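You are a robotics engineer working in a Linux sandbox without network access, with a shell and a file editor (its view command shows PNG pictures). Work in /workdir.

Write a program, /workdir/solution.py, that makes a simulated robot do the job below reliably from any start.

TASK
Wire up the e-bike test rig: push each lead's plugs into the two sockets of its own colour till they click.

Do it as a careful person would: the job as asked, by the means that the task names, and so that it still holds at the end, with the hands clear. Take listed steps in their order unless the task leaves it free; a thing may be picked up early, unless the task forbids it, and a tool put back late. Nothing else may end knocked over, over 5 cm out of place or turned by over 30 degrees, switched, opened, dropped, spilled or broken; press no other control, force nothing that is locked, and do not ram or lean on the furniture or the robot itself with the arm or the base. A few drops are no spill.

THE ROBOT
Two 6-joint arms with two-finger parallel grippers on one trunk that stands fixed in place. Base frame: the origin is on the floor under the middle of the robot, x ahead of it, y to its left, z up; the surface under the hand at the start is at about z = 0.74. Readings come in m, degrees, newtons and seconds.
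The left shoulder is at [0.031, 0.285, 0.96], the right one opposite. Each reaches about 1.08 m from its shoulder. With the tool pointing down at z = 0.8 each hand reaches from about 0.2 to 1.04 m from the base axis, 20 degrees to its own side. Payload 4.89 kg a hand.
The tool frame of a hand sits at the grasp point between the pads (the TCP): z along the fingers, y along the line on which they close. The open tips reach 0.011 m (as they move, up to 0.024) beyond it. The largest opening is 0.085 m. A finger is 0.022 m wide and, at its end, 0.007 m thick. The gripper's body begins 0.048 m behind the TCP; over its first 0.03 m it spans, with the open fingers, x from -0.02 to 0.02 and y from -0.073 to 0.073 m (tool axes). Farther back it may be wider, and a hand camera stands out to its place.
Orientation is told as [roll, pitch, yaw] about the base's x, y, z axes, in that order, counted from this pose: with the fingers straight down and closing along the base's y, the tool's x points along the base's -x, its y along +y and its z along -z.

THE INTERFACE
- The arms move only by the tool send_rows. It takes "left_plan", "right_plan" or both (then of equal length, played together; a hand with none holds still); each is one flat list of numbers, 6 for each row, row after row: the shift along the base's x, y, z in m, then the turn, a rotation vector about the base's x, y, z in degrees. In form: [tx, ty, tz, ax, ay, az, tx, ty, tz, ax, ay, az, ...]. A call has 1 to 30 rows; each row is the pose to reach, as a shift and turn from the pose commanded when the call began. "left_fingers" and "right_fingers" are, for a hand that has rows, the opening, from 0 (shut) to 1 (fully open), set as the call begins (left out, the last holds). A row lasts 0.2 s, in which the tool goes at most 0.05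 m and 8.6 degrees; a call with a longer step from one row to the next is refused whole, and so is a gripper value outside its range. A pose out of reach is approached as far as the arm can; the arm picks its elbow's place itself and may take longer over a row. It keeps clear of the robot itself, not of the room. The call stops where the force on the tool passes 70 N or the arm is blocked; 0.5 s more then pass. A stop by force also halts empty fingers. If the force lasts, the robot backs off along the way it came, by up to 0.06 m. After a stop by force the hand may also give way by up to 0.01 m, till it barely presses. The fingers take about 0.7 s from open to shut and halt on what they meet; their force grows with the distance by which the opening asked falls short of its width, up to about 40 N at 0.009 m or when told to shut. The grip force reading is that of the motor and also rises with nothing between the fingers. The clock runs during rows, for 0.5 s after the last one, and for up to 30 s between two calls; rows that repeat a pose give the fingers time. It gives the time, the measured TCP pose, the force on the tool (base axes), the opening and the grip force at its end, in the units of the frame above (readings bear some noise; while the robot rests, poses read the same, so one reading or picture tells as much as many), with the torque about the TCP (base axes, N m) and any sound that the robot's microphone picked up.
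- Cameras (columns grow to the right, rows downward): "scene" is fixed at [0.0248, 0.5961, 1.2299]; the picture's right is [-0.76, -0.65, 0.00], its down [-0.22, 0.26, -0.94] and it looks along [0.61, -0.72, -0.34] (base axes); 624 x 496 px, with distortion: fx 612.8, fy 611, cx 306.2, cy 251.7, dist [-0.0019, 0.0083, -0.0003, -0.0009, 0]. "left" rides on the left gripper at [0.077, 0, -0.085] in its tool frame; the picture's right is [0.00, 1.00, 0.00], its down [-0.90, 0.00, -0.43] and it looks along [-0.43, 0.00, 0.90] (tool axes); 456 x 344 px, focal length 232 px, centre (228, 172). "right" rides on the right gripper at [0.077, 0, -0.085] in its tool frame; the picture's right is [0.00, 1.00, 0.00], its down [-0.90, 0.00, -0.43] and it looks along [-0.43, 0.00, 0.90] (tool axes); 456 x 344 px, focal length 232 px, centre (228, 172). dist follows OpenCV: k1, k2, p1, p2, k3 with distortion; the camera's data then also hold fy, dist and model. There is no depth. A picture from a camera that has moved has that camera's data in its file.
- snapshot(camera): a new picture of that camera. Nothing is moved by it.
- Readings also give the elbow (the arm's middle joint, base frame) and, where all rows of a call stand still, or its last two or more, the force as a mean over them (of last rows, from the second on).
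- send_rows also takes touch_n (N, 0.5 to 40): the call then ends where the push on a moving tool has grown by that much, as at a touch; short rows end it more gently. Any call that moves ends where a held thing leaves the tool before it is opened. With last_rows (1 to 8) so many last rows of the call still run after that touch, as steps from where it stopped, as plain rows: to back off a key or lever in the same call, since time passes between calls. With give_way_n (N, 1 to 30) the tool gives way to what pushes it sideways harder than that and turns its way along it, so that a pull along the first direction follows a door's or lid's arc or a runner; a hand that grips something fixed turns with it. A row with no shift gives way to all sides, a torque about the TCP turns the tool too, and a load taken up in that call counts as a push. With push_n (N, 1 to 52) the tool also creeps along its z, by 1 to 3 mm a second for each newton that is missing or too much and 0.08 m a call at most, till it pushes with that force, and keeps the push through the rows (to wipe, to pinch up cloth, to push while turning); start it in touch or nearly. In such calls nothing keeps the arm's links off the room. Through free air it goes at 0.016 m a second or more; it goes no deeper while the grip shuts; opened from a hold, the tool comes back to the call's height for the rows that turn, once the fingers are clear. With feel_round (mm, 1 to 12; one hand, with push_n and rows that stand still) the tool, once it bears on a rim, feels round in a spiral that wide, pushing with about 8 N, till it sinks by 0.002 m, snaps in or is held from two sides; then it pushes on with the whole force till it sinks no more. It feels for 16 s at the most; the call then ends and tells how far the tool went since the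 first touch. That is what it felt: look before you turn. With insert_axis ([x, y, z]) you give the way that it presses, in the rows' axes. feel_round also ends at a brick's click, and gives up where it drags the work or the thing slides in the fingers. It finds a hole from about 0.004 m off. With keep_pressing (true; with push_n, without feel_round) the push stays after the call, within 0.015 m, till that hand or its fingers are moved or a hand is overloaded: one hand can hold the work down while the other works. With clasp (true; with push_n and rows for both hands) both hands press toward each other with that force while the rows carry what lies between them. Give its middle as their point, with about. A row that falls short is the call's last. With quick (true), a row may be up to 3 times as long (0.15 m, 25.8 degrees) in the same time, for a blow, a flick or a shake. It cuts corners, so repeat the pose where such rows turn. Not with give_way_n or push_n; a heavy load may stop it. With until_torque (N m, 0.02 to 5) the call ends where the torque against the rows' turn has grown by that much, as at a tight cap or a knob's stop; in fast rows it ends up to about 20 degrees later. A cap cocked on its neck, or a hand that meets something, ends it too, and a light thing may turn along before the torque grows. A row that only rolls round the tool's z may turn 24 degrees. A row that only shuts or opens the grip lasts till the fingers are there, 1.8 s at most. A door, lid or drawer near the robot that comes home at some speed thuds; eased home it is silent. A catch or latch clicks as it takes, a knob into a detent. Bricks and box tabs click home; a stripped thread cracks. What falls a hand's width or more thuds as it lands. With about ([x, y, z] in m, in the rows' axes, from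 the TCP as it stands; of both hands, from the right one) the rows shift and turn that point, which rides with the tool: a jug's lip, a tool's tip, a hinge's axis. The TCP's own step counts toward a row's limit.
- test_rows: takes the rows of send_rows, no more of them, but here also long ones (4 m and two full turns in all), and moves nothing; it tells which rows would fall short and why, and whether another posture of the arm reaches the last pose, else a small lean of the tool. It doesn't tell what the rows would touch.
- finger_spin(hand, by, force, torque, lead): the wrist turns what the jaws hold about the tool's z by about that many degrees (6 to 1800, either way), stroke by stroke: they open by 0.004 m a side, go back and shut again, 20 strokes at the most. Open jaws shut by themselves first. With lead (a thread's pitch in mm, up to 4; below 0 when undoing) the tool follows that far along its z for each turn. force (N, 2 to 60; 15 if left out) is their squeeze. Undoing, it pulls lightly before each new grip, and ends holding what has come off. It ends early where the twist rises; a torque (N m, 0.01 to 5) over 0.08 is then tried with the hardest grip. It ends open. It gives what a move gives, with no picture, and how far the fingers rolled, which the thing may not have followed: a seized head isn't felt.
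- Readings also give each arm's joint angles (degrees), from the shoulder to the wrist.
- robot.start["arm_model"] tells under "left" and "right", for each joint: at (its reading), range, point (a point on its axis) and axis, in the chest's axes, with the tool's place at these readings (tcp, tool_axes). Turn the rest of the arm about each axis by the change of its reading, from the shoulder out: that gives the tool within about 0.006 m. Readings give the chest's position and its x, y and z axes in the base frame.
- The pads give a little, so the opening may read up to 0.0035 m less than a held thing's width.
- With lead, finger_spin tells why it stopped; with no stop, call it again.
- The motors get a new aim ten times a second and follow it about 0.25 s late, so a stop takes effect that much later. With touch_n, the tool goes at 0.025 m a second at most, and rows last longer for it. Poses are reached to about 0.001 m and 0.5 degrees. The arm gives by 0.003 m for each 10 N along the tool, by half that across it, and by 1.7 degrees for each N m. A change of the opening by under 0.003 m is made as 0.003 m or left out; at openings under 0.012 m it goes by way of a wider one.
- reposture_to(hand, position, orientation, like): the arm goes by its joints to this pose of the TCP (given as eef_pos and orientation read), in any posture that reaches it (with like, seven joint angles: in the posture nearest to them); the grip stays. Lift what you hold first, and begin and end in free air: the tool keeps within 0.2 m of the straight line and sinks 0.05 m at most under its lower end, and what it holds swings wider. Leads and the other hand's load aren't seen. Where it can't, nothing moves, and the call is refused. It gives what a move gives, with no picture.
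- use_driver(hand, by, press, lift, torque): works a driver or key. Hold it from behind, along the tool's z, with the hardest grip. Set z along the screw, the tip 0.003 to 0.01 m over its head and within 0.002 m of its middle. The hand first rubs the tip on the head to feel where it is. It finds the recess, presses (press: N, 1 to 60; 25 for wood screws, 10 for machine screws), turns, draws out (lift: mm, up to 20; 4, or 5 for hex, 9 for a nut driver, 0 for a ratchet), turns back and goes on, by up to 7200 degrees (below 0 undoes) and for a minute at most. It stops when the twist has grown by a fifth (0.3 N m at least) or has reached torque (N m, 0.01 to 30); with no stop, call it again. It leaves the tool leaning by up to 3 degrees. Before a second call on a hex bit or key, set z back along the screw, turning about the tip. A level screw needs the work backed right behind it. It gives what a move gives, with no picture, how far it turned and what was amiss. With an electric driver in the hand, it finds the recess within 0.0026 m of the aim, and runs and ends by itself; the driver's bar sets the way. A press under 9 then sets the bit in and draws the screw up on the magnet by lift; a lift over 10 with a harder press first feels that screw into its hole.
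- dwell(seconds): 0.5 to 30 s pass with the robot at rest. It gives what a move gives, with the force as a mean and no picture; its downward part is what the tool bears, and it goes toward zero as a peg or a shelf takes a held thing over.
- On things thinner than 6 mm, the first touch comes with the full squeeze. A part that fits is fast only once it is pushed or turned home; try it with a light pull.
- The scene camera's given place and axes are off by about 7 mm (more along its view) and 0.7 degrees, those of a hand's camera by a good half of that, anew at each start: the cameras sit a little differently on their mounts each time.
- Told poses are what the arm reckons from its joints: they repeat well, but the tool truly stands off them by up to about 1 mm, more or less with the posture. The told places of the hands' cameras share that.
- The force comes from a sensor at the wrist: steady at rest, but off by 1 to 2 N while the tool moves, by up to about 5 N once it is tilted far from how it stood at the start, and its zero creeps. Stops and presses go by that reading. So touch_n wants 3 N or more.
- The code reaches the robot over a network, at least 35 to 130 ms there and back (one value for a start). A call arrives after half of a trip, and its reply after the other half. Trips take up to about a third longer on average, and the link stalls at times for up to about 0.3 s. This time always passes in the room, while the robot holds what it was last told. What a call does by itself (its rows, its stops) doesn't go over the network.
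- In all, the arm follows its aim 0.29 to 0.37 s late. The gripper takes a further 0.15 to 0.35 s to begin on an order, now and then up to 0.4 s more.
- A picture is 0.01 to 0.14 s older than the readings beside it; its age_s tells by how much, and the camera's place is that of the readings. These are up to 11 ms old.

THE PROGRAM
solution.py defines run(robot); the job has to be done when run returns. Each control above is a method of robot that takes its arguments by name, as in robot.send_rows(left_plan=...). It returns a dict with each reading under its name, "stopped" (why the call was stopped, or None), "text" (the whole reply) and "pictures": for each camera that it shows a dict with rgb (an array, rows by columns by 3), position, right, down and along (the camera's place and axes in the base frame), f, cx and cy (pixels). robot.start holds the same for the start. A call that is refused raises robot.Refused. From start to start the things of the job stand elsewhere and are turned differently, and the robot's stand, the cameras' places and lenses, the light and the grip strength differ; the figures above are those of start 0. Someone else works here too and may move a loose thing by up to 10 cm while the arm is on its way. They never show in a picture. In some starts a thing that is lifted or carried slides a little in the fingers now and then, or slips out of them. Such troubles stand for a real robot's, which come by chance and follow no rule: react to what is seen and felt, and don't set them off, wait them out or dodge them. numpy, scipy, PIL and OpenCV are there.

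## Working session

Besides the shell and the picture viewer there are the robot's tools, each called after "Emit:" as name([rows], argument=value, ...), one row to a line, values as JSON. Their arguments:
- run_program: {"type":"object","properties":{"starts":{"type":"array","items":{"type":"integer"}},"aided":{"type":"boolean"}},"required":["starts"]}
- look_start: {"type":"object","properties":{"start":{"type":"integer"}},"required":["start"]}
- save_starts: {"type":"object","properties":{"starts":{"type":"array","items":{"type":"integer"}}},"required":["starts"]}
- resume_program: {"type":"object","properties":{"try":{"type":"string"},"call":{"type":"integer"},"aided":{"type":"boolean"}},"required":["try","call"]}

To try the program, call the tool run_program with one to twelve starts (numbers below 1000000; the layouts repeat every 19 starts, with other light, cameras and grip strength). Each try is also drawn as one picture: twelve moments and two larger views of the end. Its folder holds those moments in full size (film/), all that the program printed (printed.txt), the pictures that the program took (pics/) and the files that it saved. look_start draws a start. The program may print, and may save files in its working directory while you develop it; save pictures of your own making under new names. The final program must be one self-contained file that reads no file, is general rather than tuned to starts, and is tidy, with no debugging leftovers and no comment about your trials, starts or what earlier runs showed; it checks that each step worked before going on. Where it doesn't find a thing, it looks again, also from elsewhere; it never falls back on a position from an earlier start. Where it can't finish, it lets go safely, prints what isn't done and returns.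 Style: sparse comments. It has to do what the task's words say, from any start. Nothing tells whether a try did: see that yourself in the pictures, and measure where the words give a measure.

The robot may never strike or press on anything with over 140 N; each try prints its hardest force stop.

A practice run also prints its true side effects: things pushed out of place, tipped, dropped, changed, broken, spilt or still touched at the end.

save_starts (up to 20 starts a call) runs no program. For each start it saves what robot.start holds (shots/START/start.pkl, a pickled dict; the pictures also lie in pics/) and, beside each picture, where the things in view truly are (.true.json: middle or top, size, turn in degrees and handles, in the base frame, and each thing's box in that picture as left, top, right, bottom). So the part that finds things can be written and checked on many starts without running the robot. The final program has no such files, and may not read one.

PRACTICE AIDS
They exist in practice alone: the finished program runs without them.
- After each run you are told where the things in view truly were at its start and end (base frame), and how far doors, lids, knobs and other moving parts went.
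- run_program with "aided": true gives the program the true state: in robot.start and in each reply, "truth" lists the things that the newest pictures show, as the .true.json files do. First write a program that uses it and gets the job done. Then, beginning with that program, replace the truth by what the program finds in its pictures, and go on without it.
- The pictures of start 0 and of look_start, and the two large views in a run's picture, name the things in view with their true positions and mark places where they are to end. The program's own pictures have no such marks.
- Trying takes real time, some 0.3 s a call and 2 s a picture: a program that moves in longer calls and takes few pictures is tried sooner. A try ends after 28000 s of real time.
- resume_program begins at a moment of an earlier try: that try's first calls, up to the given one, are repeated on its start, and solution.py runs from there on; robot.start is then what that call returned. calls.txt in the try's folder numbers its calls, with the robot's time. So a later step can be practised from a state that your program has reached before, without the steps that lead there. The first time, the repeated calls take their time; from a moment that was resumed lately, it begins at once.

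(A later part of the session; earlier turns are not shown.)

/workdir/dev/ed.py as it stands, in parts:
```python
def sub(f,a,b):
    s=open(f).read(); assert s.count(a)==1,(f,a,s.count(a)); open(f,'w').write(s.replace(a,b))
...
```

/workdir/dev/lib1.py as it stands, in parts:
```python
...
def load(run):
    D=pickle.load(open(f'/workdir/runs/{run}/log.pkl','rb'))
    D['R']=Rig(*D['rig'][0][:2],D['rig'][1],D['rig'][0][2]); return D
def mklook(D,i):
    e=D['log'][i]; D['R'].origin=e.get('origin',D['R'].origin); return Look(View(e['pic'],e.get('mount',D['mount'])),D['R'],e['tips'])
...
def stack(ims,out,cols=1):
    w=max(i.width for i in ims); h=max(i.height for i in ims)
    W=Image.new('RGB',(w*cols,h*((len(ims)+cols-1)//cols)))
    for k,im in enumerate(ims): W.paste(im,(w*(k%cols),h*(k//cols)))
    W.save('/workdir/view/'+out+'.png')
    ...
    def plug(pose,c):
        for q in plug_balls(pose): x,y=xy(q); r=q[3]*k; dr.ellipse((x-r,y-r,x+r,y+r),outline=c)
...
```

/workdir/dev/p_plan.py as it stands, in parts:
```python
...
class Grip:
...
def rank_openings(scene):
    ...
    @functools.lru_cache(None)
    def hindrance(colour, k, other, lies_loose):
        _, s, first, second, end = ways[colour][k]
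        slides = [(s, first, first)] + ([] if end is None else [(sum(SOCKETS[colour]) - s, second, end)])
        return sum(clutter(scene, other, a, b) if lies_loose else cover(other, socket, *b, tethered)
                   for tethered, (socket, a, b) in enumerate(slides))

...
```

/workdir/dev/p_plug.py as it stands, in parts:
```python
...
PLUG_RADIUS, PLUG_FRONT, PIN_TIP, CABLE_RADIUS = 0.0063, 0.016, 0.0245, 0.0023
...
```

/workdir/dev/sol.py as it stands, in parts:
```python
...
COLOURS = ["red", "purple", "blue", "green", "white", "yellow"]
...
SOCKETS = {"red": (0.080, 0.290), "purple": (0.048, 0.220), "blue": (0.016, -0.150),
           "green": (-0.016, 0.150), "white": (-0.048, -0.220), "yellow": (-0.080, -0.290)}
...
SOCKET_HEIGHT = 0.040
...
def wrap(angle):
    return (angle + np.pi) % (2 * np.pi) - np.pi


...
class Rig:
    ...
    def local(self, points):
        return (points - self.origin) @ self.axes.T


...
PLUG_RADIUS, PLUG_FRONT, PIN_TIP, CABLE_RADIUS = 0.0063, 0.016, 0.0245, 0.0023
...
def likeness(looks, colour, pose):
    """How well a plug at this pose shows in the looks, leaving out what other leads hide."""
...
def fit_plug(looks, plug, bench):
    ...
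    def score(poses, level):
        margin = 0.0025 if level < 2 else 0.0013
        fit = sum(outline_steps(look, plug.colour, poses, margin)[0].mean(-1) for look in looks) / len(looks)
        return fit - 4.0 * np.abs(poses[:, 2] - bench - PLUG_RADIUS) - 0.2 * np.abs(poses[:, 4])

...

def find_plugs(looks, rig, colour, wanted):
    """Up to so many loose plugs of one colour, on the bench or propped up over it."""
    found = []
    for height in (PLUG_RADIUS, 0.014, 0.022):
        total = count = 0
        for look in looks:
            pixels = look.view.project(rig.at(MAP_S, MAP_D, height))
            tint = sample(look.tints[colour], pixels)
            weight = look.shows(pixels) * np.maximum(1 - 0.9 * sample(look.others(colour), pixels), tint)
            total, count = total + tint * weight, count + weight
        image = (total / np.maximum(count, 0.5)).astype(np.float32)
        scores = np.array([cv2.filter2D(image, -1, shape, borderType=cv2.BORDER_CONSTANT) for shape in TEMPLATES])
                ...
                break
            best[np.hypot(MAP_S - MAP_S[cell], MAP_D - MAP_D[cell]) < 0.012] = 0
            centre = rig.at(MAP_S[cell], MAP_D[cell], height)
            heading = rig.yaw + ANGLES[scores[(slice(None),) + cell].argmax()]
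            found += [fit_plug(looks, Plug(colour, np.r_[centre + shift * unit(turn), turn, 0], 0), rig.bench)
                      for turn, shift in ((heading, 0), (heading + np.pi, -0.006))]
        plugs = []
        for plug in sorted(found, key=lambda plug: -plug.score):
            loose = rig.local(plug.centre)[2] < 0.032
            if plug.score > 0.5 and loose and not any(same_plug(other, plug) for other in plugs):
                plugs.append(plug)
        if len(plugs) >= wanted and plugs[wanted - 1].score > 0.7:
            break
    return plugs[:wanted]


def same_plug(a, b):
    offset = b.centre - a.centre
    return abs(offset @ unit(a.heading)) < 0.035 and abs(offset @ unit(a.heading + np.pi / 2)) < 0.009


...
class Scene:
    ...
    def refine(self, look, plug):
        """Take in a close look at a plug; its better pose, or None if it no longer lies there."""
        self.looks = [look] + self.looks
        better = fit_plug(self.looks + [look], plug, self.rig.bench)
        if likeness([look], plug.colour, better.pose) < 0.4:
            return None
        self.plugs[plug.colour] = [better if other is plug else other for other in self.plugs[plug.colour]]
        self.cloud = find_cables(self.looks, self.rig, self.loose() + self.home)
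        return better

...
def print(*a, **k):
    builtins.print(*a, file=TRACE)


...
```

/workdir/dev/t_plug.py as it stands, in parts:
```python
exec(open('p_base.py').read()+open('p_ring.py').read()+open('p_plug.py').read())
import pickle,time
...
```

View /workdir/view/a.png

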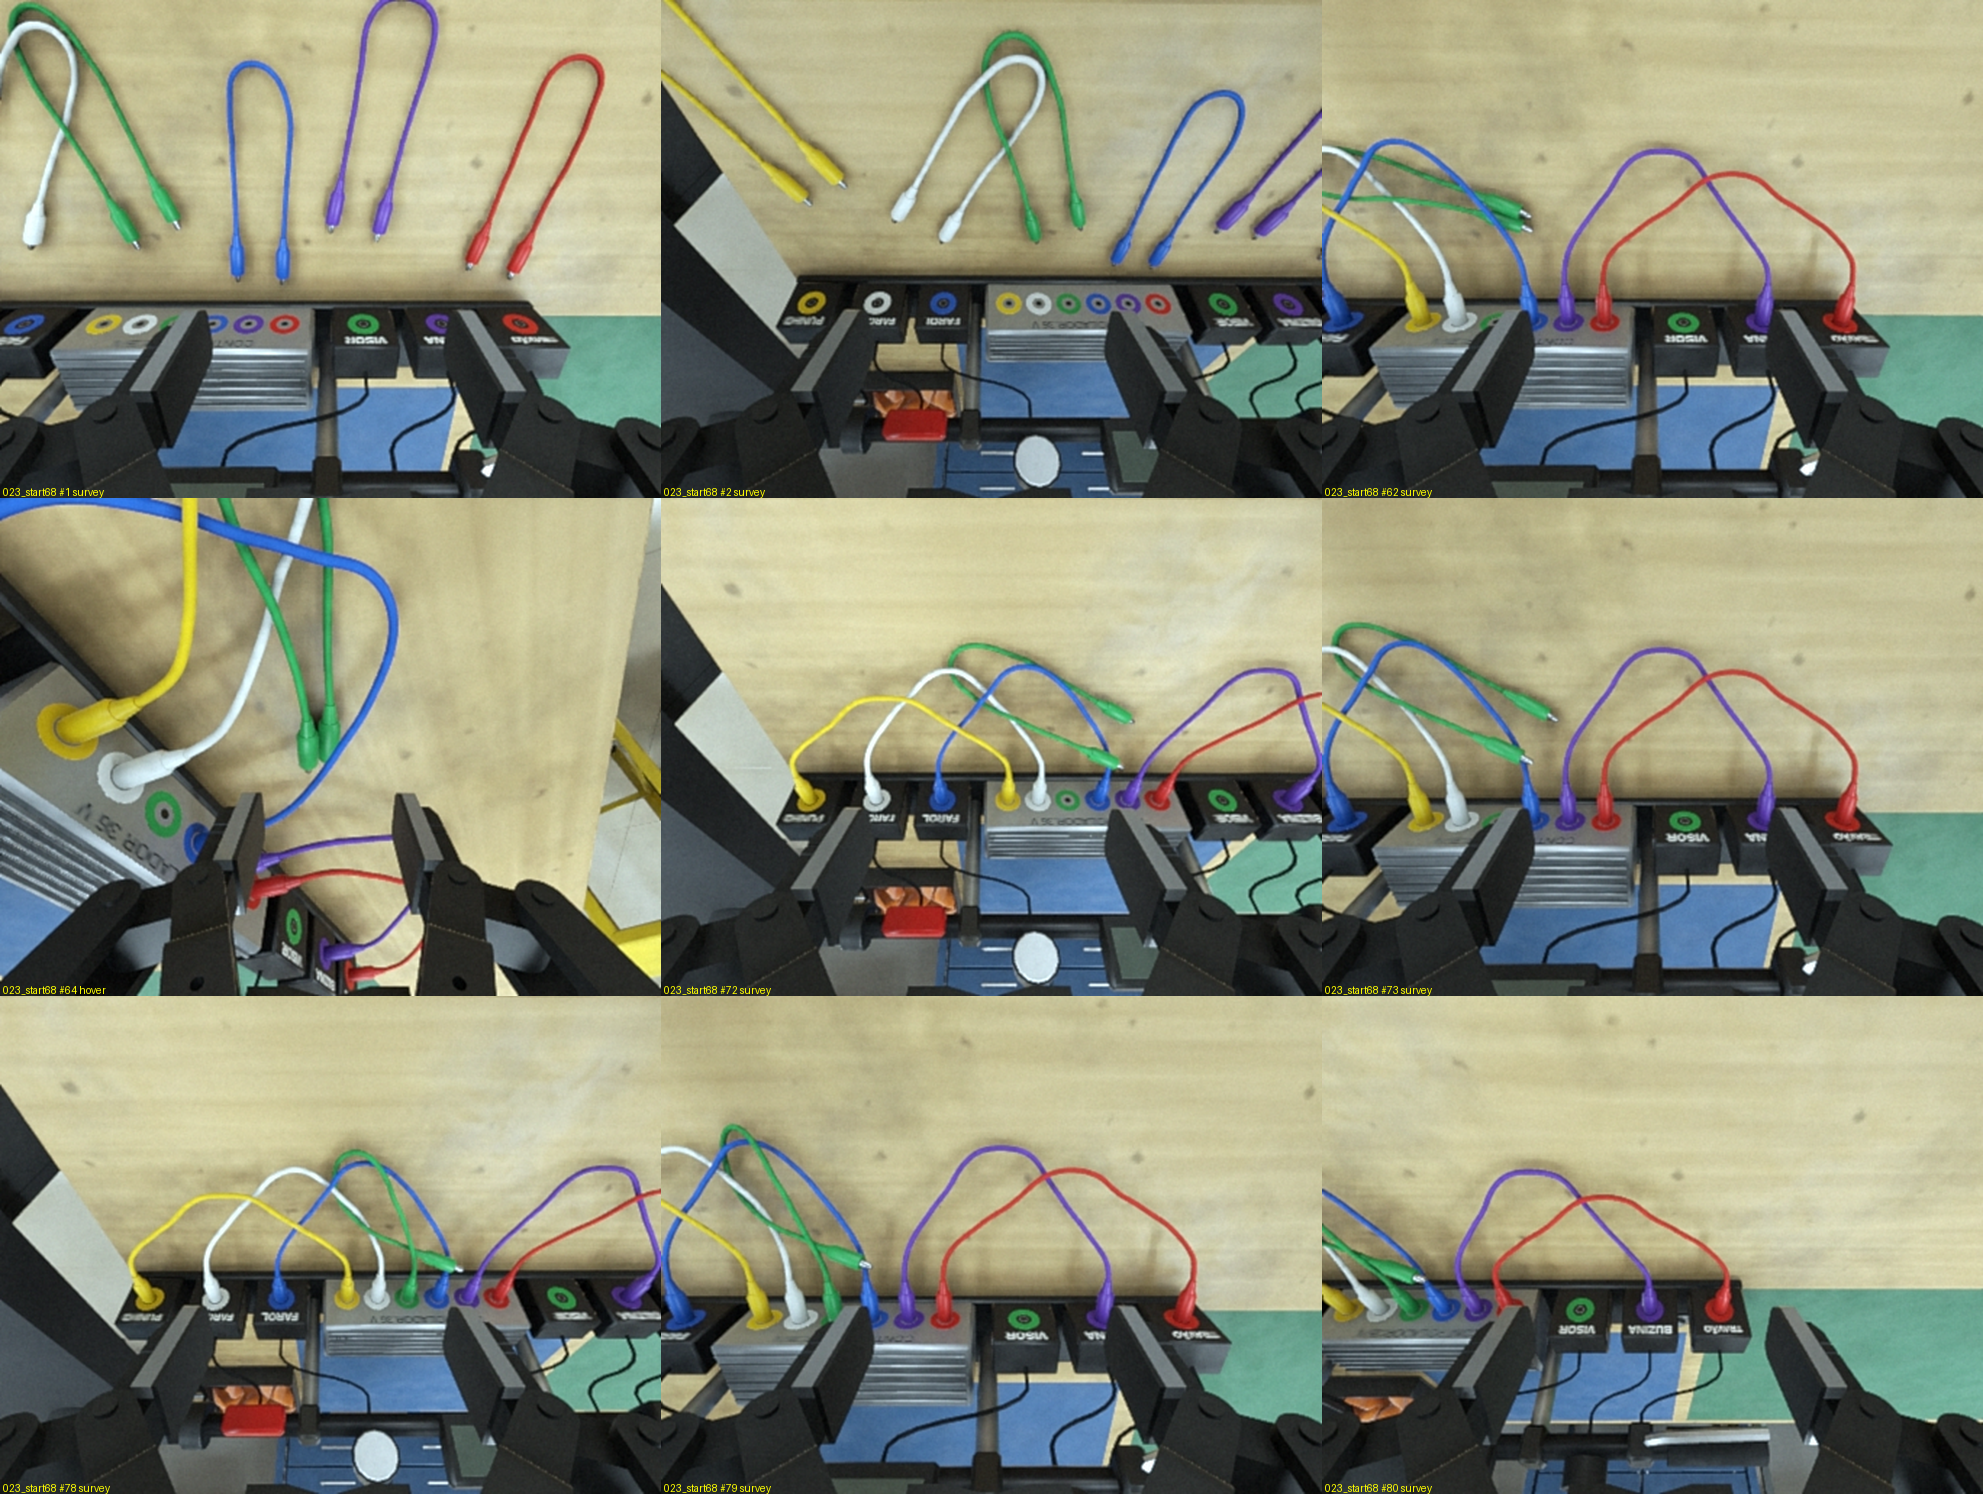

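```bash
cd /workdir/dev; python odd.py '023_start5*' '023_start60' '023_start49' | cut -c1-420; cat lib1.py
```

```text
===== 023_start51
#60 n 10; blu(26,36,6 -10/0 0.97) to -150; body 13.9 g plan 8.0 SKEW23 lean 25 open 29 entry [-8 -0] cost 5.9; shift to [-23 105] turn -21 lift 32 grip at [ 42 155 2] r2 face -5 lean 0 open 17 exit [-20 -50] cost 5.6
===== 023_start52
#42 n 7; whi(-119,70,7 41/0 0.91) to -48; body 0.5 lean 15 open 19 cost 0.5; bring failed at [-0.124 0.083 0.086] w 0.0
#48 n 7; whi(-127,66,7 39/-1 0.93) to -48; body 4.5 plan 3.0 lean 15 open 25 cost 0.0; shift to [-140 42] turn -14 lift 20 grip at [-154 99 2] r2 face 39 lean 0 open 17 cost 1.7
#72 n 10; blu(36,71,6 -18/0 0.97) to -150; body 10.3 g plan 6.5 lean 15 open 19 entry [-8 -4] exit [ -0 -10] cost 2.3; shift to [-21 121] turn -25 lift 28 grip at [ 64 163 2] r2 face -18 lean 15 open 17 exit [-20 -50] cost 4.8; short 0.2 width 2.8
#84 n 11; blu(4,86,5 57/-5 0.96) to 16; body 13.1 g plan 3.5 lean 35 open 25 entry [-12 -0] exit [-20 -10] cost 13.1; shift to [-40 140] turn 19 lift 20 grip at [-33 108 2] r2 face 59 lean 0 open 17 exit [-40 0] cost 2.3
===== 023_start53
#60 n 10; whi(-187,101,10 -39/-8 0.97) to -48; body 11.9 plan 3.7 lean 15 open 19 low 2.3 entry [ 4 -0] cost 11.9; shift to [-249 151] turn -29 lift 33 grip at [-152 142 14] r2 face -41 lean 0 open 17 low 6.8 cost 2.2; !! t540 touch F [1.3, 1.0, 2.9]
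#72 n 11; whi(-280,32,6 -14/0 0.95) to -48; body inf None plan 7.8 grip None; shift to [-280 120] turn -52 lift 39 grip at [-259 114 2] r2 face -16 lean 15 open 17 exit [ -0 -30] cost 3.9
===== 023_start54
#60 n 10; blu(26,86,6 -15/-1 0.98) to -150; body 10.4 g plan 5.2 lean 15 open 19 entry [8 4] exit [-0 10] cost 2.4; shift to [-19 113] turn -18 lift 26 grip at [ 44 162 2] r2 face -13 lean 15 open 11 exit [ -0 -40] cost 4.0; short 0.4 width 2.3
===== 023_start55
#42 n 7; gre(-36,23,7 -33/-1 0.75) to 150; body inf None plan 7.9 grip None; shift to [ 54 140] turn 108 lift 33 grip at [10 94 2] r2 face -32 lean 15 open 11 exit [-80 30] cost 4.9
#66 n 9; whi(-187,103,7 -52/0 0.94) to -220; body 0.0 lean 15 open 25 cost 0.0; bring failed at [-0.18 0.101 0.086] w 0.0
#72 n 9; whi(-164,87,8 -37/0 0.98) to -220; body 0.4 lean 15 open 19 cost 0.4; lay down at [-185 79 25]; !! t601 touch F [-1.5, -0.2, 0.5]
===== 023_start56
#48 n 8; gre(-62,26,7 11/0 0.90) to 150; body inf None plan 10.3 grip None; shift to [-48 59] turn 7 lift 40 grip at [-85 162 2] r2 face 14 lean 0 open 17 exit [-0 10] cost 5.7
#66 n 10; gre(-55,60,7 16/-1 0.92) to 150; body 10.4 b plan 7.8 lean 25 open 25 entry [-20 12] exit [-10 20] cost 3.4; shift to [ 1 155] turn 29 lift 48 grip at [-78 166 2] r2 face 12 lean 0 open 17 exit [-0 10] cost 4.5
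#78 n 11; gre(-9,110,6 -68/-3 0.89) to -16; body 5.6 plan 2.9 SKEW-23 lean 15 open 29 entry [-16 -4] exit [-20 -20] cost 5.6; shift to [ 40 120] turn 0 lift 20 grip at [ 31 125 2] r2 face -69 lean 0 open 17 exit [-30 -10] cost 2.2
===== 023_start57
#48 n 8; blu(59,54,6 -2/0 0.97) to -150; body 9.2 g plan 9.1 lean 35 open 19 cost 1.2; shift to [-19 116] turn -29 lift 31 grip at [ 61 168 2] r2 face 0 lean 0 open 17 exit [-80 -50] cost 6.5
#60 n 9; pur(241,19,8 41/3 0.84) to 220; body inf None plan 5.4 grip None; shift to [188 74] turn 3 lift 48 grip at [213 51 2] r2 face 42 lean 15 open 17 cost 1.8; !! t550 touch F [1.5, -2.1, -1.1]
#66 n 9; pur(239,22,7 43/2 0.84) to 220; body 2.7 r SKEW-23 lean 25 open 29 cost 2.7; push | 24.1 19N | 21.3 22N | 18.3 22N | 15.3 22N | 12.9 22N; again 220 width 0.0; again 220 width 0.0
#72 n 9 LOST {0.22}; pur(232,20,7 37/1 0.85) to 220; body 2.1 r SKEW-23 lean 15 open 29 cost 2.1; push | 17.6 8N | 16.1 12N | 11.9 10N snap
===== 023_start58
#48 n 8; pur(-21,100,8 38/-6 0.68) to 220; body 15.7 plan 6.4 lean 25 open 19 exit [ -0 -10] cost 15.7; shift to [ 19 131] turn 18 lift 46 grip at [-76 179 9] r2 face 31 lean 30 open 17 low 2.0 exit [ -0 -10] cost 4.4; !! t457 touch F [0.5, -1.0, 2.8]
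#54 n 8; gre(-47,46,6 -10/0 0.92) to 150; body 13.4 b plan 8.5 SKEW-23 lean 35 open 29 entry [-16 8] exit [-10 10] cost 5.4; shift to [42 92] turn 29 lift 61 grip at [-17 169 2] r2 face -14 lean 0 open 17 cost 5.1
#60 n 8; pur(7,99,8 55/-8 0.74) to 48; body 13.7 plan 8.8 lean 15 open 19 low 3.8 entry [12 12] exit [-0 20] cost 13.7; shift to [51 56] turn -32 lift 14 grip at [ 7 99 8] r6 face 55 lean 0 open 19 low 6.6 entry [ 8 12] exit [10 10] cost 4.9; !! t551 touch F [0.8, 0.0, 0.6]; not taken, short 4.3
#66 n 8; pur(-4,77,10 65/-9 0.88) to 48; body 4.1 plan 7.3 lean 15 open 19 low 2.0 entry [-24 -4] exit [-10 -10] cost 4.1; push | 22.8 22N; feel [ 0.263 22.719 -1.414] [0.8, -22.5, -91.1]: , -14.4, 0.; push | 22.4 12N | 19.1 10N snap | 18.3 17N
#78 n 10; gre(-28,95,6 -19/-1 0.93) to 150; body 7.2 b plan 5.7 lean 15 open 19 cost 0.2; shift to [ 34 153] turn 14 lift 21 grip at [-12 141 2] r2 face -19 lean 15 open 17 exit [-70 0] cost 3.1
===== 023_start59
#60 n 10; gre(-38,60,6 -4/0 0.94) to 150; body 10.8 b plan 7.0 lean 15 open 19 entry [-12 8] exit [-0 10] cost 2.8; shift to [ 35 100] turn 25 lift 28 grip at [-27 156 2] r2 face -9 lean 0 open 17 exit [-50 50] cost 4.9
===== 023_start60
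#60 n 10; blu(45,47,6 1/0 0.94) to -150; body 12.7 g plan 8.7 lean 35 open 25 entry [-24 -12] exit [-20 -10] cost 4.7; shift to [-26 106] turn -25 lift 45 grip at [ 41 162 2] r2 face 2 lean 0 open 17 exit [-80 20] cost 5.8
===== 023_start49
#18 n 3 MISSING ['yellow']
#22 n 3 MISSING ['yellow']; blu(35,49,6 -5/0 0.98) to -150; body 0.0 lean 15 open 25 cost 0.0; push | 17.8 7N | 15.4 9N snap | 15.3 18N
#35 n 5 MISSING ['yellow']
#39 n 5 MISSING ['yellow']; pur(121,88,6 -51/0 0.97) to 48; body 0.0 lean 15 open 25 cost 0.0; push | 18.2 8N | 15.4 11N snap | 15.3 18N
#46 n 6 MISSING ['yellow']
#69 n 9; blu(3,106,7 65/-1 0.98) to 16; body 13.4 plan 3.8 lean 15 open 19 cost 13.4; shift to [ -0 140] turn 13 lift 20 grip at [-36 123 2] r2 face 66 lean 0 open 11 cost 2.9
#81 n 10; gre(-6,97,6 64/-2 0.70) to 150; body 25.7 b plan 46.3 lean 15 open 19 entry [20 20] exit [20 20] cost 17.7; put off (fail)
#86 n 10; gre(-8,84,9 66/-8 0.66) to -16; body 16.5 b plan 7.3 lean 15 open 19 low 4.3 entry [-20 -4] exit [-10 -10] cost 16.5; shift to [-20 56] turn -39 lift 45 grip at [-47 99 16] r2 face 71 lean 0 open 11 low 8.6 exit [-10 -10] cost 3.6; !! t648 touch F [-0.3, -1.1, 0.1]
import sys,pickle,time,re; sys.path.insert(0,'/workdir/dev')
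from sol import *
from builtins import print
from PIL import Image, ImageDraw
import glob
def load(run):
    D=pickle.load(open(f'/workdir/runs/{run}/log.pkl','rb'))
    D['R']=Rig(*D['rig'][0][:2],D['rig'][1],D['rig'][0][2]); return D
def mklook(D,i):
    e=D['log'][i]; D['R'].origin=e.get('origin',D['R'].origin); return Look(View(e['pic'],e.get('mount',D['mount'])),D['R'],e['tips'])
def mkscene(D,i):
    n=0
    while i+n<len(D['log']) and D['log'][i+n]['tag']=='survey' and n<4: n+=1
    return Scene([mklook(D,i+k) for k in range(n)],D['R'],D['log'][i]['seated'])
RGB=dict(red=(220,30,30),purple=(140,50,200),blue=(30,90,230),green=(20,160,60),white=(200,200,200),yellow=(230,200,0))
def draw(sc,k=2000,grips=()):
    rig=sc.rig; W=Image.new('RGB',(int(0.87*k),int(0.28*k)+int(0.06*k)),(40,40,40)); dr=ImageDraw.Draw(W)
    xy=lambda s,d:((s+0.42)*k,(0.28-d)*k)
    for c,P in sc.cloud.items():
        L=rig.local(P); L=L[np.argsort(L[:,2])]
        for s,d,h in L:
            x,y=xy(s,d); col=RGB[c]
            if h>0.0196: dr.rectangle((x-1,y-1,x+1,y+1),fill=tuple(int(0.5*v+127) for v in col))
            else: dr.rectangle((x-1,y-1,x+1,y+1),fill=tuple(int(0.7*v) for v in col))
            dr.point((x,0.34*k-h*k),fill=col)
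    for c,ps in sc.plugs.items():
        for p in ps:
            a,b=rig.local(p.centre+np.outer([-0.0245,0.0245],plug_axes(p.pose)))
            dr.line(xy(*a[:2])+xy(*b[:2]),fill=(0,255,255)); x,y=xy(*b[:2]); dr.ellipse((x-2,y-2,x+2,y+2),fill=(0,255,255))
            dr.text(xy(*a[:2]),'%.2f h%.0f'%(p.score,rig.local(p.centre)[2]*1e3),fill=(255,255,255))
    for c in COLOURS:
        for s in SOCKETS[c]:
            x,y=xy(s,0); dr.rectangle((x-10,y-3,x+10,y+3),fill=RGB[c] if s in sc.seated else None,outline=RGB[c])
    return W
def stack(ims,out,cols=1):
    w=max(i.width for i in ims); h=max(i.height for i in ims)
    W=Image.new('RGB',(w*cols,h*((len(ims)+cols-1)//cols)))
    for k,im in enumerate(ims): W.paste(im,(w*(k%cols),h*(k//cols)))
    W.save('/workdir/view/'+out+'.png')
def hovered(D,i):
    """scene refined with hover look at index i, and the plug hovered over"""
    j=i-1
    while D['log'][j]['tag']!='survey': j-=1
    while j>0 and D['log'][j-1]['tag']=='survey' and D['log'][j-1]['seated']==D['log'][j]['seated'] and i-j<4: j-=1
    sc=mkscene(D,j); e=D['log'][i]; aim=e['p']+0.095*e['R'][:,2]
    p=min(sc.loose(),key=lambda p:np.linalg.norm(p.centre-aim))
    return sc,sc.refine(mklook(D,i),p) or p
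def local_draw(sc,p,grip=None,goal=None,k=2400,size=460):
    """obstacles round a plug, rig face at the bottom"""
    rig=sc.rig; W=Image.new('RGB',(size,size),(30,30,30)); dr=ImageDraw.Draw(W); P=sc.obstacles(p,sc.trace(p)[:4]); P=P[np.argsort(P[:,2])]
    c0=rig.local(p.centre)
    def xy(q): s,d,_=rig.local(q[:3])-c0; return (size/2+s*k,size*0.65-d*k)
    dr.line([(0,size*0.65+c0[1]*k),(size,size*0.65+c0[1]*k)],fill=(120,120,120))
    for q in P:
        h=(q[2]-rig.bench); x,y=xy(q); c=[(60,60,255),(0,200,255),(0,220,0),(255,255,0),(255,128,0),(255,0,0),(255,0,255)][int(np.clip(h/0.0065,0,6))]; r=q[3]*k
        dr.ellipse((x-r,y-r,x+r,y+r),fill=c)
    def plug(pose,c):
        for q in plug_balls(pose): x,y=xy(q); r=q[3]*k; dr.ellipse((x-r,y-r,x+r,y+r),outline=c)
    plug(p.pose,(255,255,255))
    for q,_ in sc.trace(p): x,y=xy(q); dr.ellipse((x-2,y-2,x+2,y+2),outline=(255,255,255))
    def box(pos,axes,o,c):
        for sg in (1,-1): dr.polygon([xy(pos+axes@(x,sg*y,TIP)) for x,y in ((.011,o/2),(-.011,o/2),(-.011,o/2+.007),(.011,o/2+.007))],outline=c)
    if grip:
        box(grip.position,grip.axes,grip.opening,(255,255,255))
        if grip.entry is not None: box(grip.position+grip.entry,grip.axes,0,(0,255,0))
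        if np.linalg.norm(grip.exit)>1e-4: box(grip.position+grip.exit,grip.axes,2*grip.radius,(255,120,120))
    if goal:
        box(goal[0],goal[1],2*grip.radius,(255,255,0)); Rr=goal[1]@grip.axes.T; p=grip.aligned(p)
        plug(np.r_[goal[0]+Rr@(p.centre-grip.position),p.heading+Rotation.from_matrix(Rr).as_rotvec()[2],0],(255,255,0))
    return W
```

```bash
cd /workdir/dev; cp sol.py sol_old.py; mkdir -p v4; cp p_*.py v4/; cat ed.py; python - <<'E'
from ed import *
sub('p_plug.py','''def find_plugs(looks, rig, colour, wanted):
    """Up to so many loose plugs of one colour, on the bench or propped up over it."""
    found = []
    for height in (PLUG_RADIUS, 0.014, 0.022):''','''def find_plugs(looks, rig, colour, wanted):
    """Up to so many loose plugs of one colour, on the bench or lying on other leads."""
    found = []
    for height in (PLUG_RADIUS, 0.014, 0.022, 0.032, 0.042, 0.052):''')
sub('p_plug.py','''            loose = rig.local(plug.centre)[2] < 0.032
            if plug.score > 0.5 and loose and not any(same_plug(other, plug) for other in plugs):
                plugs.append(plug)
        if len(plugs) >= wanted and plugs[wanted - 1].score > 0.7:''','''            if plug.score > 0.5 and not in_socket(rig, plug) and not any(same_plug(other, plug) for other in plugs):
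                plugs.append(plug)
        if len(plugs) >= wanted and plugs[wanted - 1].score > 0.8:''')
sub('p_plug.py','''def same_plug(a, b):''','''def in_socket(rig, plug):
    s, d, h = rig.local(plug.centre)
    return d < 0.05 and any(np.hypot(s - place, h - SOCKET_HEIGHT) < 0.009 for place in SOCKETS[plug.colour])


def same_plug(a, b):''')
sub('p_plug.py','''        return fit - 4.0 * np.abs(poses[:, 2] - bench - PLUG_RADIUS) - 0.2 * np.abs(poses[:, 4])''','''        return fit - 4.0 * np.abs(poses[:, 2] - bench - PLUG_RADIUS).clip(0, 0.015) - 0.2 * np.abs(poses[:, 4])''')
sub('p_plan.py','''        if likeness([look], plug.colour, better.pose) < 0.4:''','''        if likeness([look], plug.colour, better.pose) < 0.4 or in_socket(self.rig, better):''')
E
python build.py
cat > t_high.py <<'E'
from lib1 import *
import sol_old, sol
def desc(R,p):
    s,d,h=R.local(p.centre)*1e3
    return '(%.0f,%.0f,%.0f %.0f/%.0f %.2f)'%(s,d,h,np.degrees(wrap(p.heading-R.inward)),np.degrees(p.pitch),p.score)
for a in sys.argv[1:]:
  pat,_,rng=a.partition(':')
  for f in sorted(glob.glob(f'/workdir/runs/{pat}/log.pkl')):
    run=f.split('/')[-2]; D=load(run); L=D['log']; i=0; n=0; t0=time.time()
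    lo,hi=map(int,rng.split('-')) if rng else (0,9999)
    while i<len(L):
        tag=L[i]['tag']
        if tag in('survey','other'):
            k=4 if tag=='survey' else 5
            if lo<=i<=hi:
                looks=[mklook(D,i+j) for j in range(k)]; R=D['R']; seated=L[i]['seated']
                for c in COLOURS:
                    w=sum(s not in seated for s in SOCKETS[c])
                    if not w: continue
                    old=sol_old.find_plugs(looks,R,c,w)
                    if len(old)==w and old[-1].score>0.8 and max(R.local(p.centre)[2] for p in old)<0.015: continue
                    new=sol.find_plugs(looks,R,c,w); n+=1
                    so,sn=' '.join(desc(R,p) for p in old),' '.join(desc(R,p) for p in new)
                    print(run,'#%d'%i,tag[0],c[:3],w,'SAME '+so if so==sn else so+' => '+sn,flush=True)
            i+=k
        else: i+=1
E
time python t_high.py 023_start68:60-200
```

```text
def sub(f,a,b):
    s=open(f).read(); assert s.count(a)==1,(f,a,s.count(a)); open(f,'w').write(s.replace(a,b))
def cut(f,a,z,b):
    s=open(f).read(); i=s.index(a); j=s.index(z,i); open(f,'w').write(s[:i]+b+s[j:])
1522 lines
023_start68 #60 s gre 2 SAME (-8,97,5 67/0 0.67) (-8,84,8 68/-3 0.59)
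023_start68 #65 s gre 2 SAME (-9,97,5 67/0 0.66) (-8,83,8 67/-5 0.59)
023_start68 #71 s gre 2 (17,96,6 56/-4 0.89) (-117,127,10 -136/-8 0.71) => (17,96,6 56/-4 0.89) (1,71,41 62/1 0.89)
023_start68 #77 s gre 1 (-70,97,18 -131/-15 0.50) => (1,62,40 72/8 0.78)
023_start68 #82 s gre 1 (-74,99,17 -133/-17 0.59) => (1,62,40 73/9 0.76)
023_start68 #87 s gre 1 (-70,96,19 -131/-14 0.52) => (0,63,40 71/6 0.76)
023_start68 #92 s gre 1 (-75,100,16 -134/-17 0.61) => (0,63,40 72/7 0.76)
023_start68 #98 s gre 1  => (0,63,40 73/6 0.76)
023_start68 #102 o gre 1 (-19,10,22 2/0 0.61) => (0,63,41 71/5 0.81)
023_start68 #109 s gre 1 (-82,99,12 -149/0 0.53) => (9,68,40 85/6 0.86)
023_start68 #115 s gre 1  => (13,65,42 81/6 0.85)
023_start68 #119 o gre 1 (-73,99,16 -131/-21 0.64) => (13,65,41 78/3 0.88)
023_start68 #126 s gre 1 (-64,141,13 -137/-15 0.52) => (13,67,41 81/6 0.87)
023_start68 #132 s gre 1 (-80,97,12 -144/0 0.59) => (13,67,41 82/6 0.86)
023_start68 #138 s gre 1 (-78,98,16 -131/-19 0.72) => (12,67,40 85/6 0.87)
023_start68 #144 s gre 1 (-85,103,13 -143/-13 0.73) => (12,67,40 84/5 0.87)
023_start68 #150 s gre 1 (-86,102,13 -144/-14 0.68) => (12,68,40 85/5 0.86)
023_start68 #156 s gre 1 (-80,97,17 -134/-19 0.71) => (12,68,40 85/3 0.86)
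023_start68 #162 s gre 1 (-80,97,16 -136/-19 0.76) => (12,67,40 86/5 0.87)
023_start68 #168 s gre 1  => (11,68,40 86/4 0.86)
023_start68 #172 o gre 1 (-21,1,14 5/0 0.65) => (11,68,40 84/1 0.88)
023_start68 #179 s gre 1  => (12,68,40 85/2 0.87)
023_start68 #183 o gre 1 (-22,-0,14 5/0 0.62) => (11,68,40 85/0 0.89)
023_start68 #190 s gre 1  => (12,68,40 86/1 0.87)
023_start68 #194 o gre 1 (-22,1,14 7/0 0.63) => (12,68,41 85/0 0.90)
023_start68 #200 s gre 1 (-71,89,22 -129/-19 0.57) => (12,68,41 85/1 0.88)
real	1m47.618s
user	1m47.463s
sys	0m0.771s
```

```bash
cd /workdir/dev; python - <<'E'
from ed import *
sub('p_plug.py','''def in_socket(rig, plug):
    s, d, h = rig.local(plug.centre)
    return d < 0.05 and any(np.hypot(s - place, h - SOCKET_HEIGHT) < 0.009 for place in SOCKETS[plug.colour])
''','''def lies_loose(rig, plug):
    """Whether the plug is neither within the rig nor in line with one of its sockets."""
    s, d, h = rig.local(plug.centre)
    in_line = d < 0.05 and any(np.hypot(s - place, h - SOCKET_HEIGHT) < 0.009 for place in SOCKETS[plug.colour])
    return d > PLUG_FRONT * abs(np.cos(plug.heading - rig.inward)) and not in_line
''')
sub('p_plug.py','not in_socket(rig, plug) and','lies_loose(rig, plug) and')
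sub('p_plan.py','or in_socket(self.rig, better)','or not lies_loose(self.rig, better)')
sub('p_plan.py','def hindrance(colour, k, other, lies_loose):','def hindrance(colour, k, other, unplugged):')
sub('p_plan.py','if lies_loose else cover','if unplugged else cover')
E
python build.py; (OMP_NUM_THREADS=1 python t_high.py '023_start5*' '023_start60' '023_start49' > /tmp/h1.txt 2>&1 &) ; OMP_NUM_THREADS=1 timeout 570 python t_high.py '020_start*' > /tmp/h2.txt 2>&1; cat /tmp/h1.txt /tmp/h2.txt | cut -c1-200
```

```text
1524 lines
023_start51 #0 s whi 2 SAME (-51,119,7 3/0 0.80) (-9,121,7 3/0 0.77)
023_start51 #6 s whi 2 SAME (-51,119,7 3/0 0.80) (-9,121,7 3/0 0.77)
023_start51 #12 s whi 2 SAME (-51,119,7 3/0 0.79) (-9,121,7 4/0 0.78)
023_start51 #18 s whi 2 SAME (-9,122,7 4/0 0.81) (-57,120,7 1/0 0.76)
023_start51 #24 s whi 2 SAME (-8,122,7 5/0 0.79) (-57,120,7 1/0 0.77)
023_start51 #30 s whi 2 SAME (-8,122,7 4/0 0.80) (-57,120,7 1/0 0.77)
023_start51 #36 s whi 2 SAME (-9,122,7 4/0 0.78) (-57,120,7 1/0 0.76)
023_start51 #42 s whi 1 (-61,117,7 72/0 0.72) => (-61,117,8 72/0 0.72)
023_start53 #78 s whi 1 SAME (-317,110,7 -64/-2 0.78)
023_start54 #42 s yel 2 (-286,74,7 -11/0 0.88) (-245,66,6 -12/1 0.80) => (-286,74,7 -11/0 0.88) (-245,66,7 -12/1 0.80)
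023_start55 #42 s gre 1 SAME (-35,23,7 -33/-2 0.76)
023_start56 #0 s yel 2 (-304,43,6 -4/0 0.81) (-263,40,6 -4/0 0.80) => (-304,43,6 -4/0 0.81) (-263,40,7 -4/0 0.80)
023_start56 #6 s yel 2 (-304,43,7 -4/0 0.81) (-263,40,7 -4/0 0.78) => (-304,43,7 -4/0 0.81) (-263,40,7 -5/0 0.78)
023_start56 #12 s yel 2 (-304,43,7 -3/0 0.80) (-263,40,7 -4/0 0.78) => (-304,43,7 -3/0 0.80) (-263,40,7 -5/0 0.78)
023_start56 #18 s yel 2 (-304,43,7 -3/0 0.80) (-263,40,7 -5/0 0.79) => (-304,44,7 -3/0 0.80) (-263,40,7 -5/0 0.79)
023_start56 #24 s yel 2 (-305,42,6 -4/0 0.82) (-263,40,6 -4/0 0.79) => (-305,43,6 -4/0 0.82) (-263,40,6 -4/0 0.79)
023_start56 #30 s yel 2 (-304,43,6 -3/0 0.81) (-263,40,7 -4/0 0.79) => (-304,43,6 -3/0 0.82) (-263,40,7 -4/0 0.79)
023_start56 #36 s yel 2 SAME (-304,44,7 -4/0 0.81) (-263,40,7 -4/0 0.79)
023_start57 #60 s pur 1 SAME (241,19,7 42/5 0.80)
023_start57 #66 s pur 1 SAME (239,22,7 44/2 0.79)
023_start58 #18 s pur 2 SAME (-30,107,11 39/-2 0.65) (-16,115,10 35/-5 0.61)
023_start58 #24 s pur 2 SAME (-38,101,13 36/0 0.66) (-24,105,9 33/-9 0.59)
023_start58 #30 s pur 2 SAME (-37,100,12 37/0 0.66) (-25,105,9 33/-9 0.58)
023_start58 #30 s yel 2 SAME (-295,133,6 9/0 0.89) (-254,140,6 9/0 0.73)
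023_start58 #36 s pur 2 SAME (-21,100,8 37/-6 0.65) (-32,91,10 43/-7 0.62)
023_start58 #42 s pur 2 SAME (-21,100,8 38/-6 0.66) (-32,90,10 43/-8 0.64)
023_start58 #42 s gre 2 (-47,47,7 -9/0 0.89) (-88,61,9 -4/-14 0.78) => (-47,47,7 -9/0 0.89) (-89,61,9 -4/-14 0.78)
023_start58 #48 s pur 2 SAME (-21,100,8 37/-6 0.67) (-32,91,10 44/-6 0.63)
023_start58 #54 s pur 2 SAME (-27,87,9 37/-5 0.64) (-17,102,9 28/-6 0.63)
023_start58 #60 s pur 2 SAME (-44,139,10 58/0 0.72) (7,99,8 57/-6 0.66)
023_start60 #0 s yel 2 SAME (-287,32,6 26/0 0.69) (-250,51,6 26/0 0.64)
023_start60 #6 s yel 2 SAME (-287,32,6 26/0 0.68) (-249,51,6 26/0 0.64)
023_start60 #12 s yel 2 SAME (-287,32,6 27/1 0.67) (-250,50,6 26/0 0.65)
023_start60 #18 s yel 1 (-237,56,6 -47/0 0.78) => (-237,56,6 -48/0 0.78)
023_start49 #0 s yel 2 SAME (-274,129,6 26/0 0.87) (-237,148,6 26/0 0.67)
023_start49 #6 s yel 2 SAME (-274,129,6 27/0 0.86) (-237,148,6 27/0 0.67)
023_start49 #12 s yel 2 SAME (-274,129,6 27/0 0.87) (-237,148,6 26/0 0.66)
023_start49 #18 s yel 1  => (-81,35,52 -1/0 0.65)
023_start49 #22 o yel 1 SAME 
023_start49 #29 s gre 2 SAME (-7,96,7 67/1 0.65) (-8,82,9 66/-6 0.64)
023_start49 #29 s yel 1 (-154,138,6 -34/0 0.52) => (-82,35,52 -3/0 0.67)
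023_start49 #35 s gre 2 SAME (-6,96,6 67/0 0.66) (-8,82,9 66/-7 0.65)
023_start49 #35 s yel 1  => (-82,37,52 -2/0 0.61)
023_start49 #39 o gre 2 SAME (-6,95,6 66/0 0.68) (-8,82,8 67/-6 0.66)
023_start49 #39 o yel 1 SAME 
023_start49 #46 s gre 2 SAME (-6,95,6 67/1 0.65) (-8,82,8 66/-6 0.65)
023_start49 #46 s yel 1  => (-82,36,52 -3/0 0.64)
023_start49 #50 o gre 2 SAME (-6,95,6 67/0 0.69) (-8,82,8 67/-5 0.66)
023_start49 #50 o yel 1 SAME (-243,95,6 -68/3 0.52)
023_start49 #57 s gre 2 (-8,83,8 67/-6 0.65) (-7,95,7 65/4 0.63) => (-8,83,8 67/-6 0.65) (-19,24,52 19/0 0.64)
023_start49 #63 s gre 2 SAME (-9,82,9 66/-6 0.65) (-7,95,7 65/2 0.64)
023_start49 #69 s gre 2 SAME (-9,82,9 67/-6 0.64) (-7,96,8 66/3 0.63)
023_start49 #75 s gre 2 SAME (-6,97,6 66/0 0.67) (-8,83,9 66/-7 0.65)
023_start49 #81 s gre 2 SAME (-6,97,6 65/0 0.69) (-8,83,9 65/-7 0.66)
020_start39 #18 s pur 2 SAME (-15,113,10 33/-3 0.61) (-29,107,11 37/-3 0.61)
020_start39 #24 s pur 2 SAME (-38,102,13 35/0 0.65) (-25,104,9 32/-12 0.56)
020_start39 #30 s pur 2 SAME (-38,101,12 35/0 0.66) (-25,104,9 32/-10 0.57)
020_start39 #30 s yel 2 (-295,133,6 10/0 0.92) (-254,139,5 11/0 0.76) => (-295,133,6 9/0 0.92) (-254,139,5 11/0 0.76)
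020_start39 #36 s pur 2 SAME (-38,94,12 33/-3 0.65) (-28,102,10 23/-2 0.53)
020_start39 #42 s pur 2 SAME (-39,94,12 33/-3 0.67) (-28,102,10 25/-3 0.56)
020_start39 #48 s pur 2 SAME (-38,94,12 33/-2 0.66) (-28,102,10 24/-3 0.56)
020_start41 #0 s yel 2 (-287,33,7 25/0 0.81) (-249,50,6 25/0 0.74) => (-287,33,7 25/0 0.82) (-249,50,6 25/0 0.74)
020_start41 #6 s yel 2 SAME (-286,33,7 25/0 0.81) (-248,50,7 25/0 0.75)
020_start41 #12 s yel 2 SAME (-287,32,6 25/0 0.82) (-249,50,6 26/0 0.77)
020_start41 #18 s yel 1 (-235,62,6 -49/0 0.80) => (-235,62,7 -49/0 0.80)
020_start42 #0 s yel 2 (-294,98,6 8/0 0.80) (-252,103,6 7/0 0.78) => (-294,98,6 8/0 0.80) (-252,103,6 8/0 0.78)
020_start42 #6 s yel 2 (-293,98,6 7/0 0.79) (-252,103,6 7/0 0.76) => (-294,98,6 7/0 0.79) (-252,103,6 7/0 0.76)
020_start42 #12 s yel 2 (-293,98,7 7/0 0.81) (-252,103,7 8/0 0.78) => (-294,98,7 7/0 0.81) (-252,103,6 8/0 0.78)
020_start42 #18 s yel 2 SAME (-293,98,7 7/0 0.81) (-252,103,6 8/0 0.77)
020_start42 #24 s yel 2 (-294,98,6 7/0 0.80) (-252,103,6 8/0 0.76) => (-294,98,6 7/0 0.80) (-252,103,6 7/0 0.77)
020_start42 #30 s yel 2 (-293,98,7 8/0 0.80) (-252,102,6 7/0 0.77) => (-293,98,7 8/0 0.80) (-252,103,6 7/0 0.77)
020_start42 #36 s yel 2 (-293,98,7 7/0 0.81) (-252,103,7 7/0 0.77) => (-293,98,7 7/0 0.81) (-252,103,6 7/0 0.77)
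020_start42 #42 s yel 1 SAME (-216,46,8 24/0 0.74)
020_start42 #48 s whi 2 (-191,97,7 14/0 0.81) (-150,108,7 14/0 0.76) => (-191,97,7 14/0 0.81) (-150,108,6 14/0 0.78)
020_start42 #54 s whi 2 (-191,97,7 15/0 0.81) (-150,108,7 13/0 0.77) => (-191,97,7 15/0 0.81) (-150,108,7 14/0 0.79)
020_start44 #0 s whi 2 SAME (-168,91,8 28/-2 0.71) (-123,118,8 33/-2 0.64)
020_start44 #6 s whi 1 (-165,73,6 -46/0 0.72) => (-164,73,6 -46/0 0.72)
020_start44 #12 s yel 2 (-268,62,6 -34/0 0.87) (-232,40,6 -33/0 0.79) => (-269,62,6 -34/0 0.87) (-232,40,7 -33/0 0.79)
020_start44 #18 s yel 2 (-268,62,6 -34/0 0.86) (-232,40,6 -33/0 0.79) => (-269,62,6 -34/0 0.86) (-232,40,6 -33/0 0.79)
020_start44 #30 s yel 2 (-268,62,6 -34/0 0.86) (-232,41,8 -33/0 0.80) => (-268,62,6 -34/0 0.86) (-232,41,7 -33/0 0.80)
020_start44 #36 s yel 2 (-269,62,6 -34/0 0.86) (-232,40,6 -33/0 0.79) => (-269,62,6 -34/0 0.86) (-232,40,7 -33/0 0.79)
020_start45 #0 s yel 2 SAME (-280,112,7 -23/0 0.73) (-242,97,8 -23/0 0.68)
020_start45 #6 s yel 2 (-242,96,6 -23/1 0.74) (-280,113,7 -23/0 0.72) => (-242,96,6 -23/1 0.74) (-280,112,7 -23/0 0.73)
020_start45 #12 s yel 2 SAME (-281,112,7 -23/0 0.73) (-242,96,6 -23/0 0.64)
020_start45 #18 s yel 2 SAME (-281,112,7 -23/0 0.72) (-242,96,6 -23/0 0.63)
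020_start45 #24 s yel 2 SAME (-281,112,7 -23/0 0.73) (-242,96,6 -23/0 0.65)
020_start45 #30 s yel 2 SAME (-281,112,7 -23/0 0.74) (-242,96,7 -23/0 0.62)
020_start45 #36 s yel 2 SAME (-280,113,7 -23/0 0.74) (-242,96,7 -23/0 0.67)
020_start45 #42 s yel 2 SAME (-281,112,7 -23/0 0.72) (-242,96,7 -23/0 0.65)
020_start45 #48 s yel 2 SAME (-280,112,7 -23/0 0.73) (-242,96,7 -23/1 0.65)
020_start45 #54 s yel 1 (-238,110,7 -67/0 0.55) => (-78,27,52 14/0 0.57)
020_start48 #6 s yel 2 SAME (-258,118,6 29/0 0.84) (-221,138,6 29/0 0.78)
020_start48 #18 s gre 2 SAME (-37,113,6 25/-5 0.78) (-51,103,6 33/0 0.78)
020_start48 #24 s gre 2 SAME (-38,114,6 24/-1 0.77) (-51,103,6 34/0 0.76)
020_start48 #30 s gre 2 (-51,103,6 34/0 0.76) (-38,114,6 23/-1 0.73) => (-51,103,6 34/0 0.76) (-38,114,6 23/-1 0.76)
020_start48 #36 s gre 2 (-51,103,6 33/0 0.76) (-38,113,6 24/0 0.75) => (-51,103,6 34/0 0.76) (-38,113,6 24/0 0.75)
020_start48 #42 s gre 2 (-51,103,6 34/0 0.77) (-38,113,6 23/0 0.76) => (-51,103,6 34/0 0.78) (-38,113,6 23/0 0.76)
020_start48 #48 s gre 2 SAME (-51,104,6 34/0 0.77) (-38,113,6 23/-2 0.73)
020_start48 #54 s gre 2 (-51,103,6 33/-1 0.78) (-38,113,6 23/-1 0.76) => (-51,103,6 33/-2 0.78) (-38,113,6 23/-1 0.76)
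020_start48 #60 s gre 2 SAME (-51,103,6 34/0 0.77) (-37,113,6 22/-1 0.76)
020_start49 #0 s yel 2 SAME (-273,129,7 27/0 0.89) (-236,148,6 26/0 0.68)
020_start49 #6 s yel 2 SAME (-273,129,7 27/0 0.88) (-236,148,7 25/0 0.66)
020_start49 #12 s yel 2 SAME (-273,129,6 27/0 0.87) (-237,148,6 26/0 0.67)
020_start49 #18 s yel 1  => (-81,35,52 -3/0 0.65)
020_start49 #22 o yel 1 SAME (-236,114,7 -70/2 0.52)
020_start49 #35 s gre 2 SAME (-7,96,7 68/5 0.66) (-8,82,9 66/-6 0.65)
020_start49 #41 s gre 2 SAME (-6,96,7 68/3 0.66) (-8,82,9 65/-7 0.64)
020_start49 #47 s gre 2 SAME (-6,96,7 67/1 0.66) (-8,82,9 65/-7 0.65)
020_start49 #53 s gre 2 (-6,96,7 68/1 0.66) (-8,82,9 65/-6 0.64) => (-6,96,7 68/1 0.66) (-19,24,52 20/0 0.65)
020_start49 #59 s gre 2 SAME (-6,96,6 68/1 0.67) (-8,82,9 65/-7 0.65)
020_start49 #65 s gre 2 SAME (-6,97,6 69/0 0.68) (-8,82,9 65/-9 0.67)
020_start49 #71 s gre 2 SAME (-8,83,9 66/-7 0.66) (-6,96,6 67/0 0.66)
020_start49 #77 s gre 2 (-36,111,7 62/0 0.73) (-33,94,10 78/-3 0.68) => (-33,18,56 -121/7 0.84) (-36,111,7 62/0 0.73)
```

```bash
cd /workdir/dev; cat > t_y.py <<'E'
from lib1 import *
ims=[]
for a in sys.argv[1:]:
    run,i=a.split(':'); D=load(run); l=mklook(D,int(i))
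    ims+= [Image.fromarray(l.view.rgb[:230]).resize((684,345)), Image.fromarray((np.dstack([l.tints['yellow'][:230]]*3)*255).astype(np.uint8)).resize((684,345))]
stack(ims,'a',2)
E
python t_y.py 023_start49:18 023_start49:19 023_start49:20 023_start49:21 020_start45:54
```

```text
(no output)
```

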